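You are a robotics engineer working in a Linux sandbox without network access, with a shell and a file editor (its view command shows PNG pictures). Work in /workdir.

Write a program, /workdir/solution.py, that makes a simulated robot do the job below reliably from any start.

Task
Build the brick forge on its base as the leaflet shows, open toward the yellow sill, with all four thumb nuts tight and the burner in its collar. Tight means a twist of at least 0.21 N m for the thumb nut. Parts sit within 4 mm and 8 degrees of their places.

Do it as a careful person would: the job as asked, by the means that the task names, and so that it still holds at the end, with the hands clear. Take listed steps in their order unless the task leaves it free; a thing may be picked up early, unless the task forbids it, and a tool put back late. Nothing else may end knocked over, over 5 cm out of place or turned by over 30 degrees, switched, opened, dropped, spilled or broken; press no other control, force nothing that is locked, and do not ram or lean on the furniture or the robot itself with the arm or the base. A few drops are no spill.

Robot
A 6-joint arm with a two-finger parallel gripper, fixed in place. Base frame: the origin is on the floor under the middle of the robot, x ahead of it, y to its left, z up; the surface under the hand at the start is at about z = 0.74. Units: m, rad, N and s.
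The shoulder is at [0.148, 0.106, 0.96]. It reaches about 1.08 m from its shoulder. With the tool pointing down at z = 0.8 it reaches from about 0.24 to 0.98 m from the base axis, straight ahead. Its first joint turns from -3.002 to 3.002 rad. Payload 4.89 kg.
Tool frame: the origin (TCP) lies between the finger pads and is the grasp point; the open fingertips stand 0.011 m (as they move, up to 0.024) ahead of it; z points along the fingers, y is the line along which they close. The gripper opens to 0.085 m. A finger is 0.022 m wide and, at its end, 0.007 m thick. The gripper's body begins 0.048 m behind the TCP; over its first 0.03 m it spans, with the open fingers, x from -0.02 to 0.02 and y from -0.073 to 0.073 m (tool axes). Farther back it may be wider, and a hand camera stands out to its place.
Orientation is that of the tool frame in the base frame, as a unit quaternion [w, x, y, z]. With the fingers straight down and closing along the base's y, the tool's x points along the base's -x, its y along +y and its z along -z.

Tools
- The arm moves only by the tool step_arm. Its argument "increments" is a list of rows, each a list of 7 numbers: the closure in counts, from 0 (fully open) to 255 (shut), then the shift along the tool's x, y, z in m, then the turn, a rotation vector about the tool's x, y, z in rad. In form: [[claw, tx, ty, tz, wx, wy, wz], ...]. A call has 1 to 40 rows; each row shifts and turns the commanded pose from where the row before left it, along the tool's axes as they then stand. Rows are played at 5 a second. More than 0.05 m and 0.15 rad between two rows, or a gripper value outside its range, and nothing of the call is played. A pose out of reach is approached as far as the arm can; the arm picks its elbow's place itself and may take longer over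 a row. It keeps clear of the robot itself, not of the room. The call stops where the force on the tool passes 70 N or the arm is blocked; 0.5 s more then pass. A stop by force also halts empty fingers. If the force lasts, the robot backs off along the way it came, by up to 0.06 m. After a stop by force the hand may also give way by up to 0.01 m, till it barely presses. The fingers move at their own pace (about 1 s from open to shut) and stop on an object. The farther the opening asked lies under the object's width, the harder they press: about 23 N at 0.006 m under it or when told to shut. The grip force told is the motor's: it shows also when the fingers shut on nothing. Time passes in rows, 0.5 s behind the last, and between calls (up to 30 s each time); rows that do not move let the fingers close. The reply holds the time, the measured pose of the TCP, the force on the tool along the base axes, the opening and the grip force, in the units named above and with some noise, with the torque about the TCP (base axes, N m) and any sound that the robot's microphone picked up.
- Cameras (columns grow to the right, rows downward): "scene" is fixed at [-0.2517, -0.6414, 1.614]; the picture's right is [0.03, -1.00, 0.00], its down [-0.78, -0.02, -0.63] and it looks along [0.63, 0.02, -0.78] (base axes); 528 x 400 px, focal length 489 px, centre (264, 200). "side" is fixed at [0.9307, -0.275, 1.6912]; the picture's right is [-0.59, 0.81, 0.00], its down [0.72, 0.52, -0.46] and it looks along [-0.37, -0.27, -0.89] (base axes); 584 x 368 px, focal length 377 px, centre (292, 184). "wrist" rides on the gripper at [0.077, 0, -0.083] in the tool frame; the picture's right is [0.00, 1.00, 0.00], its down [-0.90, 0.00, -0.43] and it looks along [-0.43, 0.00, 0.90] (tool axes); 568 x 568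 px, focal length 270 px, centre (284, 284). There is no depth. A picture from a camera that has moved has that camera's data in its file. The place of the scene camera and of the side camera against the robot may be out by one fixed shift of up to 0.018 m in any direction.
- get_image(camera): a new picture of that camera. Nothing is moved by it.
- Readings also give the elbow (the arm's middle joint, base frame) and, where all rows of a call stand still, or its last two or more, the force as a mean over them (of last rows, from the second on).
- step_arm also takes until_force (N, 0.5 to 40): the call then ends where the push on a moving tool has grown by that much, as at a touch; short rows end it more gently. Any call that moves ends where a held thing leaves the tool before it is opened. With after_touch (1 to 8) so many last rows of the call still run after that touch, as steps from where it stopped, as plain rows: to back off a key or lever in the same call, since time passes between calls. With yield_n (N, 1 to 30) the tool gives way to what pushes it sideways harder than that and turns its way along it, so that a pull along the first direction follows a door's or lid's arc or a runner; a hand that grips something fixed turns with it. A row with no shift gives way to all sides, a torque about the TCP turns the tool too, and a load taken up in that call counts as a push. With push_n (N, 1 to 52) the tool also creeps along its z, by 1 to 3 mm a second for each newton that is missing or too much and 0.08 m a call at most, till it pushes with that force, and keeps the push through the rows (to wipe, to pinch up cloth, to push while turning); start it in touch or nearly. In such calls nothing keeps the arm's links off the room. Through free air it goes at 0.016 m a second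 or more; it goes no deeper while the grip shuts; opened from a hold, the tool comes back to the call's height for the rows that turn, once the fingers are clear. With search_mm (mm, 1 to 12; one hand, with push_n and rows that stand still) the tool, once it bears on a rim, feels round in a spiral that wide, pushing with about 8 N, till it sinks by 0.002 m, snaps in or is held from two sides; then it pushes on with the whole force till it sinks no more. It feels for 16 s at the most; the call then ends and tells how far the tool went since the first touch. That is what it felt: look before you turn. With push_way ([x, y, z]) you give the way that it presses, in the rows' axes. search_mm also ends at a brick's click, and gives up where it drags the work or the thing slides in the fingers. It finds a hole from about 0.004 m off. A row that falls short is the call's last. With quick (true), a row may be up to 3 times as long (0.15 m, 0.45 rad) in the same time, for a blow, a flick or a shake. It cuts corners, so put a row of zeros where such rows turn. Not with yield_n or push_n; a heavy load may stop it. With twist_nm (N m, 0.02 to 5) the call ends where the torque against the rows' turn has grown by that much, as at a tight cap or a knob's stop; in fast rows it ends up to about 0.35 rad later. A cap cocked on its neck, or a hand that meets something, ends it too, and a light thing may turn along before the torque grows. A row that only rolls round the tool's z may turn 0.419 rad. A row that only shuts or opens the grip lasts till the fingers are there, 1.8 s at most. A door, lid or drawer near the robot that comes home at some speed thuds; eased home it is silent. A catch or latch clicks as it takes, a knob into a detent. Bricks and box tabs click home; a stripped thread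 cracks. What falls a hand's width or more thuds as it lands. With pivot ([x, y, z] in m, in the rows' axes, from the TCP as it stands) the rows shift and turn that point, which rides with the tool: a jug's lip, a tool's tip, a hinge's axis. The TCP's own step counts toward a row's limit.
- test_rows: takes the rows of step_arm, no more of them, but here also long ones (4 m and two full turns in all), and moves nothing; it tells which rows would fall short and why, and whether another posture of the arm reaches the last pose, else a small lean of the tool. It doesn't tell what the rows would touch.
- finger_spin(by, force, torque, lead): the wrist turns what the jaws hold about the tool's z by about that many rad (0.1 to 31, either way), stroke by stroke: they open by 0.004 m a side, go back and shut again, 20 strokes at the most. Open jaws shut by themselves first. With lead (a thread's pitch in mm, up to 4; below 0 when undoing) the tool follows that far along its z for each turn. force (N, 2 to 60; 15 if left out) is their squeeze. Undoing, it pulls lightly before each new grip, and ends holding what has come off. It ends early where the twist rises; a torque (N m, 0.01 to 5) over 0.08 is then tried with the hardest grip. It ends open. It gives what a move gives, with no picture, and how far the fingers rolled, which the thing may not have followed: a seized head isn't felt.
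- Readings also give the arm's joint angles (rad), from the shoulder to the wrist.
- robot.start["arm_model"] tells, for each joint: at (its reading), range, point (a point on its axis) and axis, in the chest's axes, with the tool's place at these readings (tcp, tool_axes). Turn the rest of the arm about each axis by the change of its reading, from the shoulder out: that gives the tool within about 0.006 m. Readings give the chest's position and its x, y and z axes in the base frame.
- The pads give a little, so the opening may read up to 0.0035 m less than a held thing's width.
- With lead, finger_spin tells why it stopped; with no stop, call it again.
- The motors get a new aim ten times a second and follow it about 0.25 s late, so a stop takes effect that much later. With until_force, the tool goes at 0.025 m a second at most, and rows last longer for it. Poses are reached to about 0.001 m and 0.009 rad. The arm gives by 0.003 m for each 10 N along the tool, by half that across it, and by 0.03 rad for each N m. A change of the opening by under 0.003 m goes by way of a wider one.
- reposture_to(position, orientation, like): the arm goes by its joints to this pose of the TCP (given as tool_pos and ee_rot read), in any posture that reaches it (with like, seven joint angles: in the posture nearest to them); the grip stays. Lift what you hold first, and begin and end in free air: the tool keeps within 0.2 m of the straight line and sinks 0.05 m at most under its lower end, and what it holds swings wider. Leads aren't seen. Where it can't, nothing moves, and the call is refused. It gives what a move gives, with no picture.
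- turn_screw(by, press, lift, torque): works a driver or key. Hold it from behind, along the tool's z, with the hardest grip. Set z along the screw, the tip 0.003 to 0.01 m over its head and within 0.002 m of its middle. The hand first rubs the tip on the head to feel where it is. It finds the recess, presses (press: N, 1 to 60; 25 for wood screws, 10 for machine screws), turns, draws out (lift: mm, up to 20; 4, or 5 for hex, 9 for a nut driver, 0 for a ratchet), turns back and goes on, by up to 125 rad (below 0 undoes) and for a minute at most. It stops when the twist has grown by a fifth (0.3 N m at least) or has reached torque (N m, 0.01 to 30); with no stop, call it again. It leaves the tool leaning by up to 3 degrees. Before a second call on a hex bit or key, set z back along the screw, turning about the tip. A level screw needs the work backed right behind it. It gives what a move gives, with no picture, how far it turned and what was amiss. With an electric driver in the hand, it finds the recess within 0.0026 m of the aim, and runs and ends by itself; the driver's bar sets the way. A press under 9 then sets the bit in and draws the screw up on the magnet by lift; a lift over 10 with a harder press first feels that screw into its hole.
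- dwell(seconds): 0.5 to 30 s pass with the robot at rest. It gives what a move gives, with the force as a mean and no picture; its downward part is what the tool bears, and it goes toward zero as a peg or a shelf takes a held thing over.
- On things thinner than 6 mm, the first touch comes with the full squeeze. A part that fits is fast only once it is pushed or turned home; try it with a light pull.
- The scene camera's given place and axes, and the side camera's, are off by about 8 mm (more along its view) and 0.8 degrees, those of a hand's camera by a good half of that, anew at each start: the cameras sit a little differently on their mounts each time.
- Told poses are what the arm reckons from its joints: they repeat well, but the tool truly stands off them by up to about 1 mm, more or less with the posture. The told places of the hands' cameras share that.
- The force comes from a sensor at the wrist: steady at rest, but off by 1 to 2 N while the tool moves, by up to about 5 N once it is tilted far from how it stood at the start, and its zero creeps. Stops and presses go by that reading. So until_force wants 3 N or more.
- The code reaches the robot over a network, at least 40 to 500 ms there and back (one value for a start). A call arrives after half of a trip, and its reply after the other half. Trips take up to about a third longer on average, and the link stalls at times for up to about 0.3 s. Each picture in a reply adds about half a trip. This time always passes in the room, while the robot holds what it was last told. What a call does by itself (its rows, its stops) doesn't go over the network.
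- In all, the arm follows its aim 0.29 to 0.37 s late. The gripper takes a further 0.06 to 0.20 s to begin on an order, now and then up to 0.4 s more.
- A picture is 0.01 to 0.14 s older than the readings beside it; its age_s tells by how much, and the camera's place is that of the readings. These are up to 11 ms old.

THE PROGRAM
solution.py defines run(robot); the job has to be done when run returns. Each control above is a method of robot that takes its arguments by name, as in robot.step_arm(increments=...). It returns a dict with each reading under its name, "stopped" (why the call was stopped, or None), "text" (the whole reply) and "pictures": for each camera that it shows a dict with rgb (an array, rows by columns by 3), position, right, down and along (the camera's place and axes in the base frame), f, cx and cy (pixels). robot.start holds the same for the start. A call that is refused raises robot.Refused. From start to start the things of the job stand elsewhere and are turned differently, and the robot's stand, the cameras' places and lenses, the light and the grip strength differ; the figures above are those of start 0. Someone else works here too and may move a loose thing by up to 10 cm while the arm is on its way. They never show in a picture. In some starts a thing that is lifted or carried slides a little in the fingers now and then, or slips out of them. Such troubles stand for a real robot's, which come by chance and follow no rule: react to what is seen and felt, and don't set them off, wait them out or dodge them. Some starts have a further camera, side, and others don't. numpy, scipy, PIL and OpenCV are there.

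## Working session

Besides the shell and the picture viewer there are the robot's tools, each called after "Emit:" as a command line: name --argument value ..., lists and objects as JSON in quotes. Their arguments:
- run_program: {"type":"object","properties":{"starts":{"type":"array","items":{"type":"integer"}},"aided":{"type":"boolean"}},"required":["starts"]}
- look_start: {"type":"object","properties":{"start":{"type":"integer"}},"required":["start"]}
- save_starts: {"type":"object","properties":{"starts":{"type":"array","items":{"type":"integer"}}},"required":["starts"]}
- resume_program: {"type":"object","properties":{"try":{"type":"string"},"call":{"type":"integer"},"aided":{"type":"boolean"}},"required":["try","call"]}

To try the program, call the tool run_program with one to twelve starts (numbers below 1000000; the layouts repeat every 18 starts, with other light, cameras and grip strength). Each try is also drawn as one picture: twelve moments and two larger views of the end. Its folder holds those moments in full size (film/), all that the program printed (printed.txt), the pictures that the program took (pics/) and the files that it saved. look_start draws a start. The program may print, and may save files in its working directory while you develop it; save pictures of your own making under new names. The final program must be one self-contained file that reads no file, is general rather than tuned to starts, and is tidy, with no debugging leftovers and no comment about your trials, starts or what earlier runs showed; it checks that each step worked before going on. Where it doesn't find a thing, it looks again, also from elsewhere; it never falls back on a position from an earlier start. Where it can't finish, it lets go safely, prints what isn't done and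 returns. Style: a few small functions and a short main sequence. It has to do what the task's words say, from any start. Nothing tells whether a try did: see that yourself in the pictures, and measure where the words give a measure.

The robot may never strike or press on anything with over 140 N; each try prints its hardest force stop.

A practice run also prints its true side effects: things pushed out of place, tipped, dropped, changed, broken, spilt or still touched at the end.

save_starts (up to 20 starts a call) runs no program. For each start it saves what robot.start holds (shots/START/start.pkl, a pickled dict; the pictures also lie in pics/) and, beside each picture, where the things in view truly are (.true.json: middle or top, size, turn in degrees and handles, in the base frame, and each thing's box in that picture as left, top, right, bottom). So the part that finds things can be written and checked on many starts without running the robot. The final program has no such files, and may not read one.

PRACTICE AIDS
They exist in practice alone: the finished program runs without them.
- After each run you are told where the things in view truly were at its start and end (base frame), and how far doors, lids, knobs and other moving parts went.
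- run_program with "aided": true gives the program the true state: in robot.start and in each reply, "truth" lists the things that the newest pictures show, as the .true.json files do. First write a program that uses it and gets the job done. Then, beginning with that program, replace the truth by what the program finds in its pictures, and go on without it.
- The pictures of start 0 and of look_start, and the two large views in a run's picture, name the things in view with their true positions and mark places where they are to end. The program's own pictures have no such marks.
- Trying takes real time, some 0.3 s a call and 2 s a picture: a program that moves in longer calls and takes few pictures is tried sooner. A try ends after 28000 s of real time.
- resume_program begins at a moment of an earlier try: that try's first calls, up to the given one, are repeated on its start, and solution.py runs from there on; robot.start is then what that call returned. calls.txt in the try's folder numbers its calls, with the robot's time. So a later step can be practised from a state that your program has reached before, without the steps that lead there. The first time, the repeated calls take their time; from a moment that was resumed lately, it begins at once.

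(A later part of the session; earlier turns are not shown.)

View /workdir/v/met120.png

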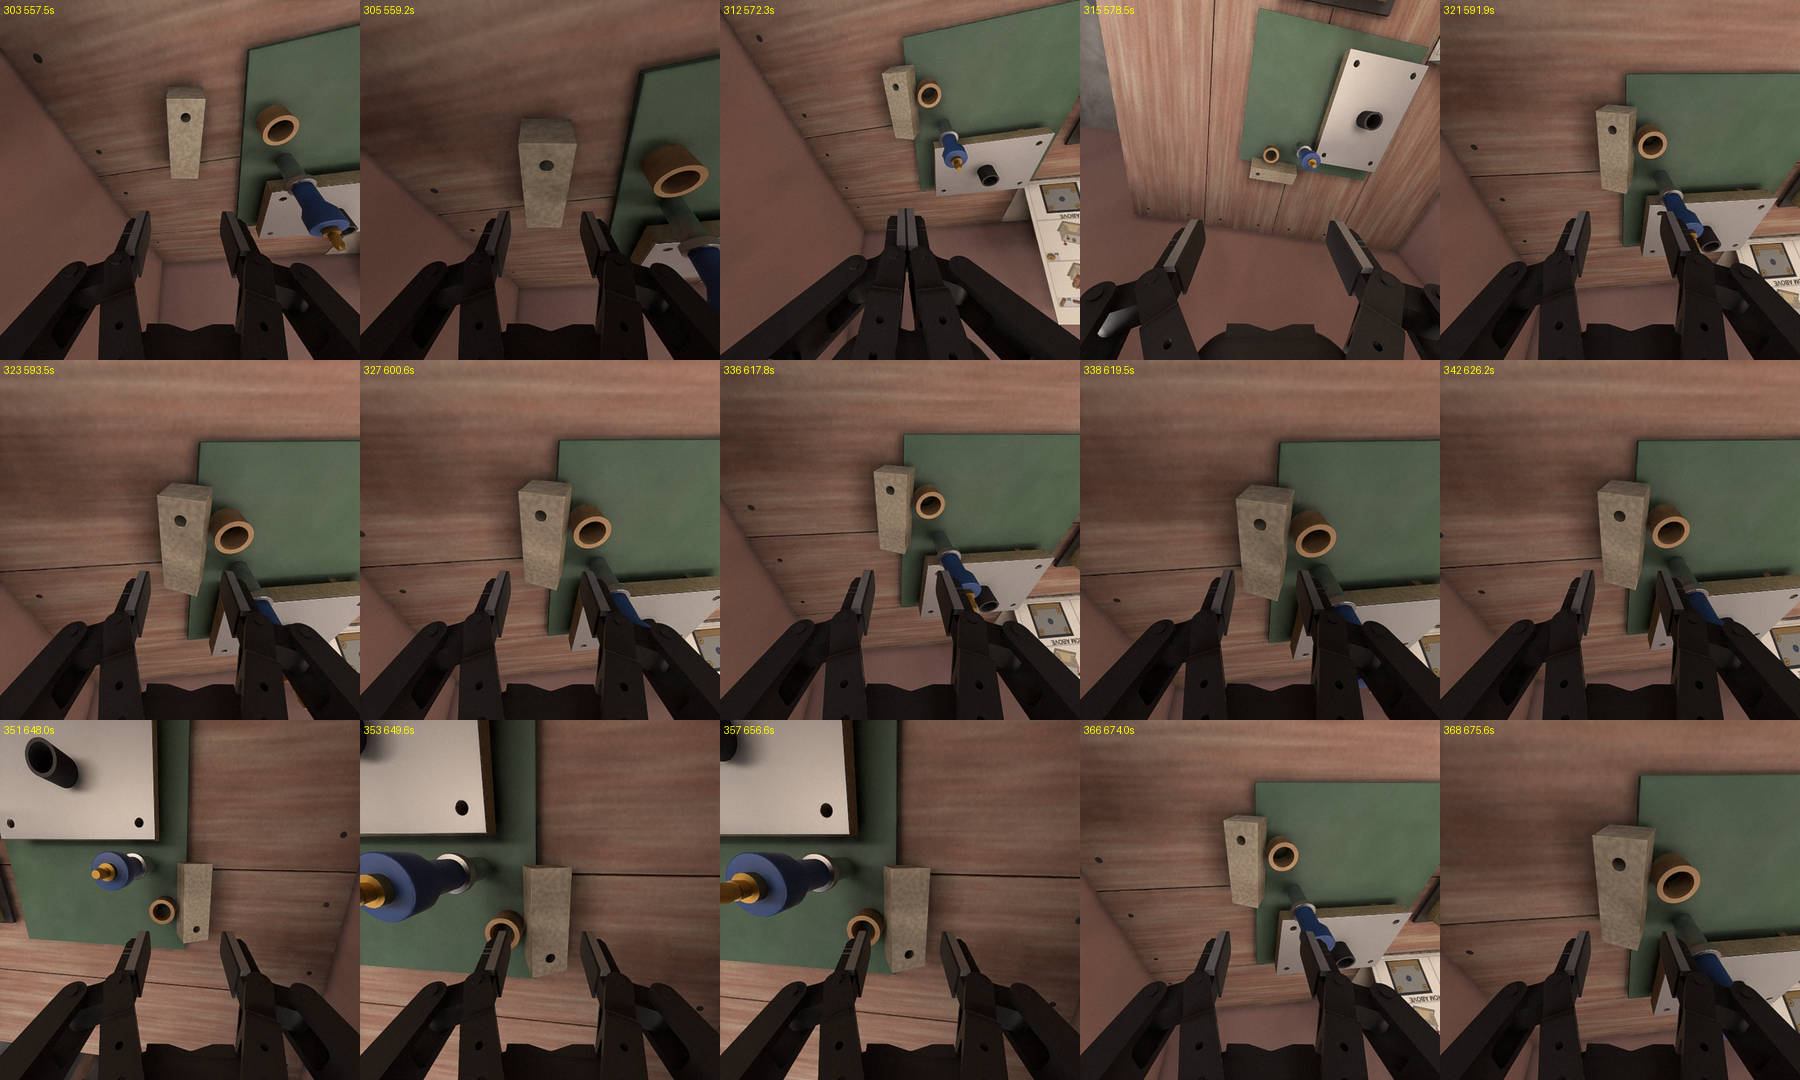

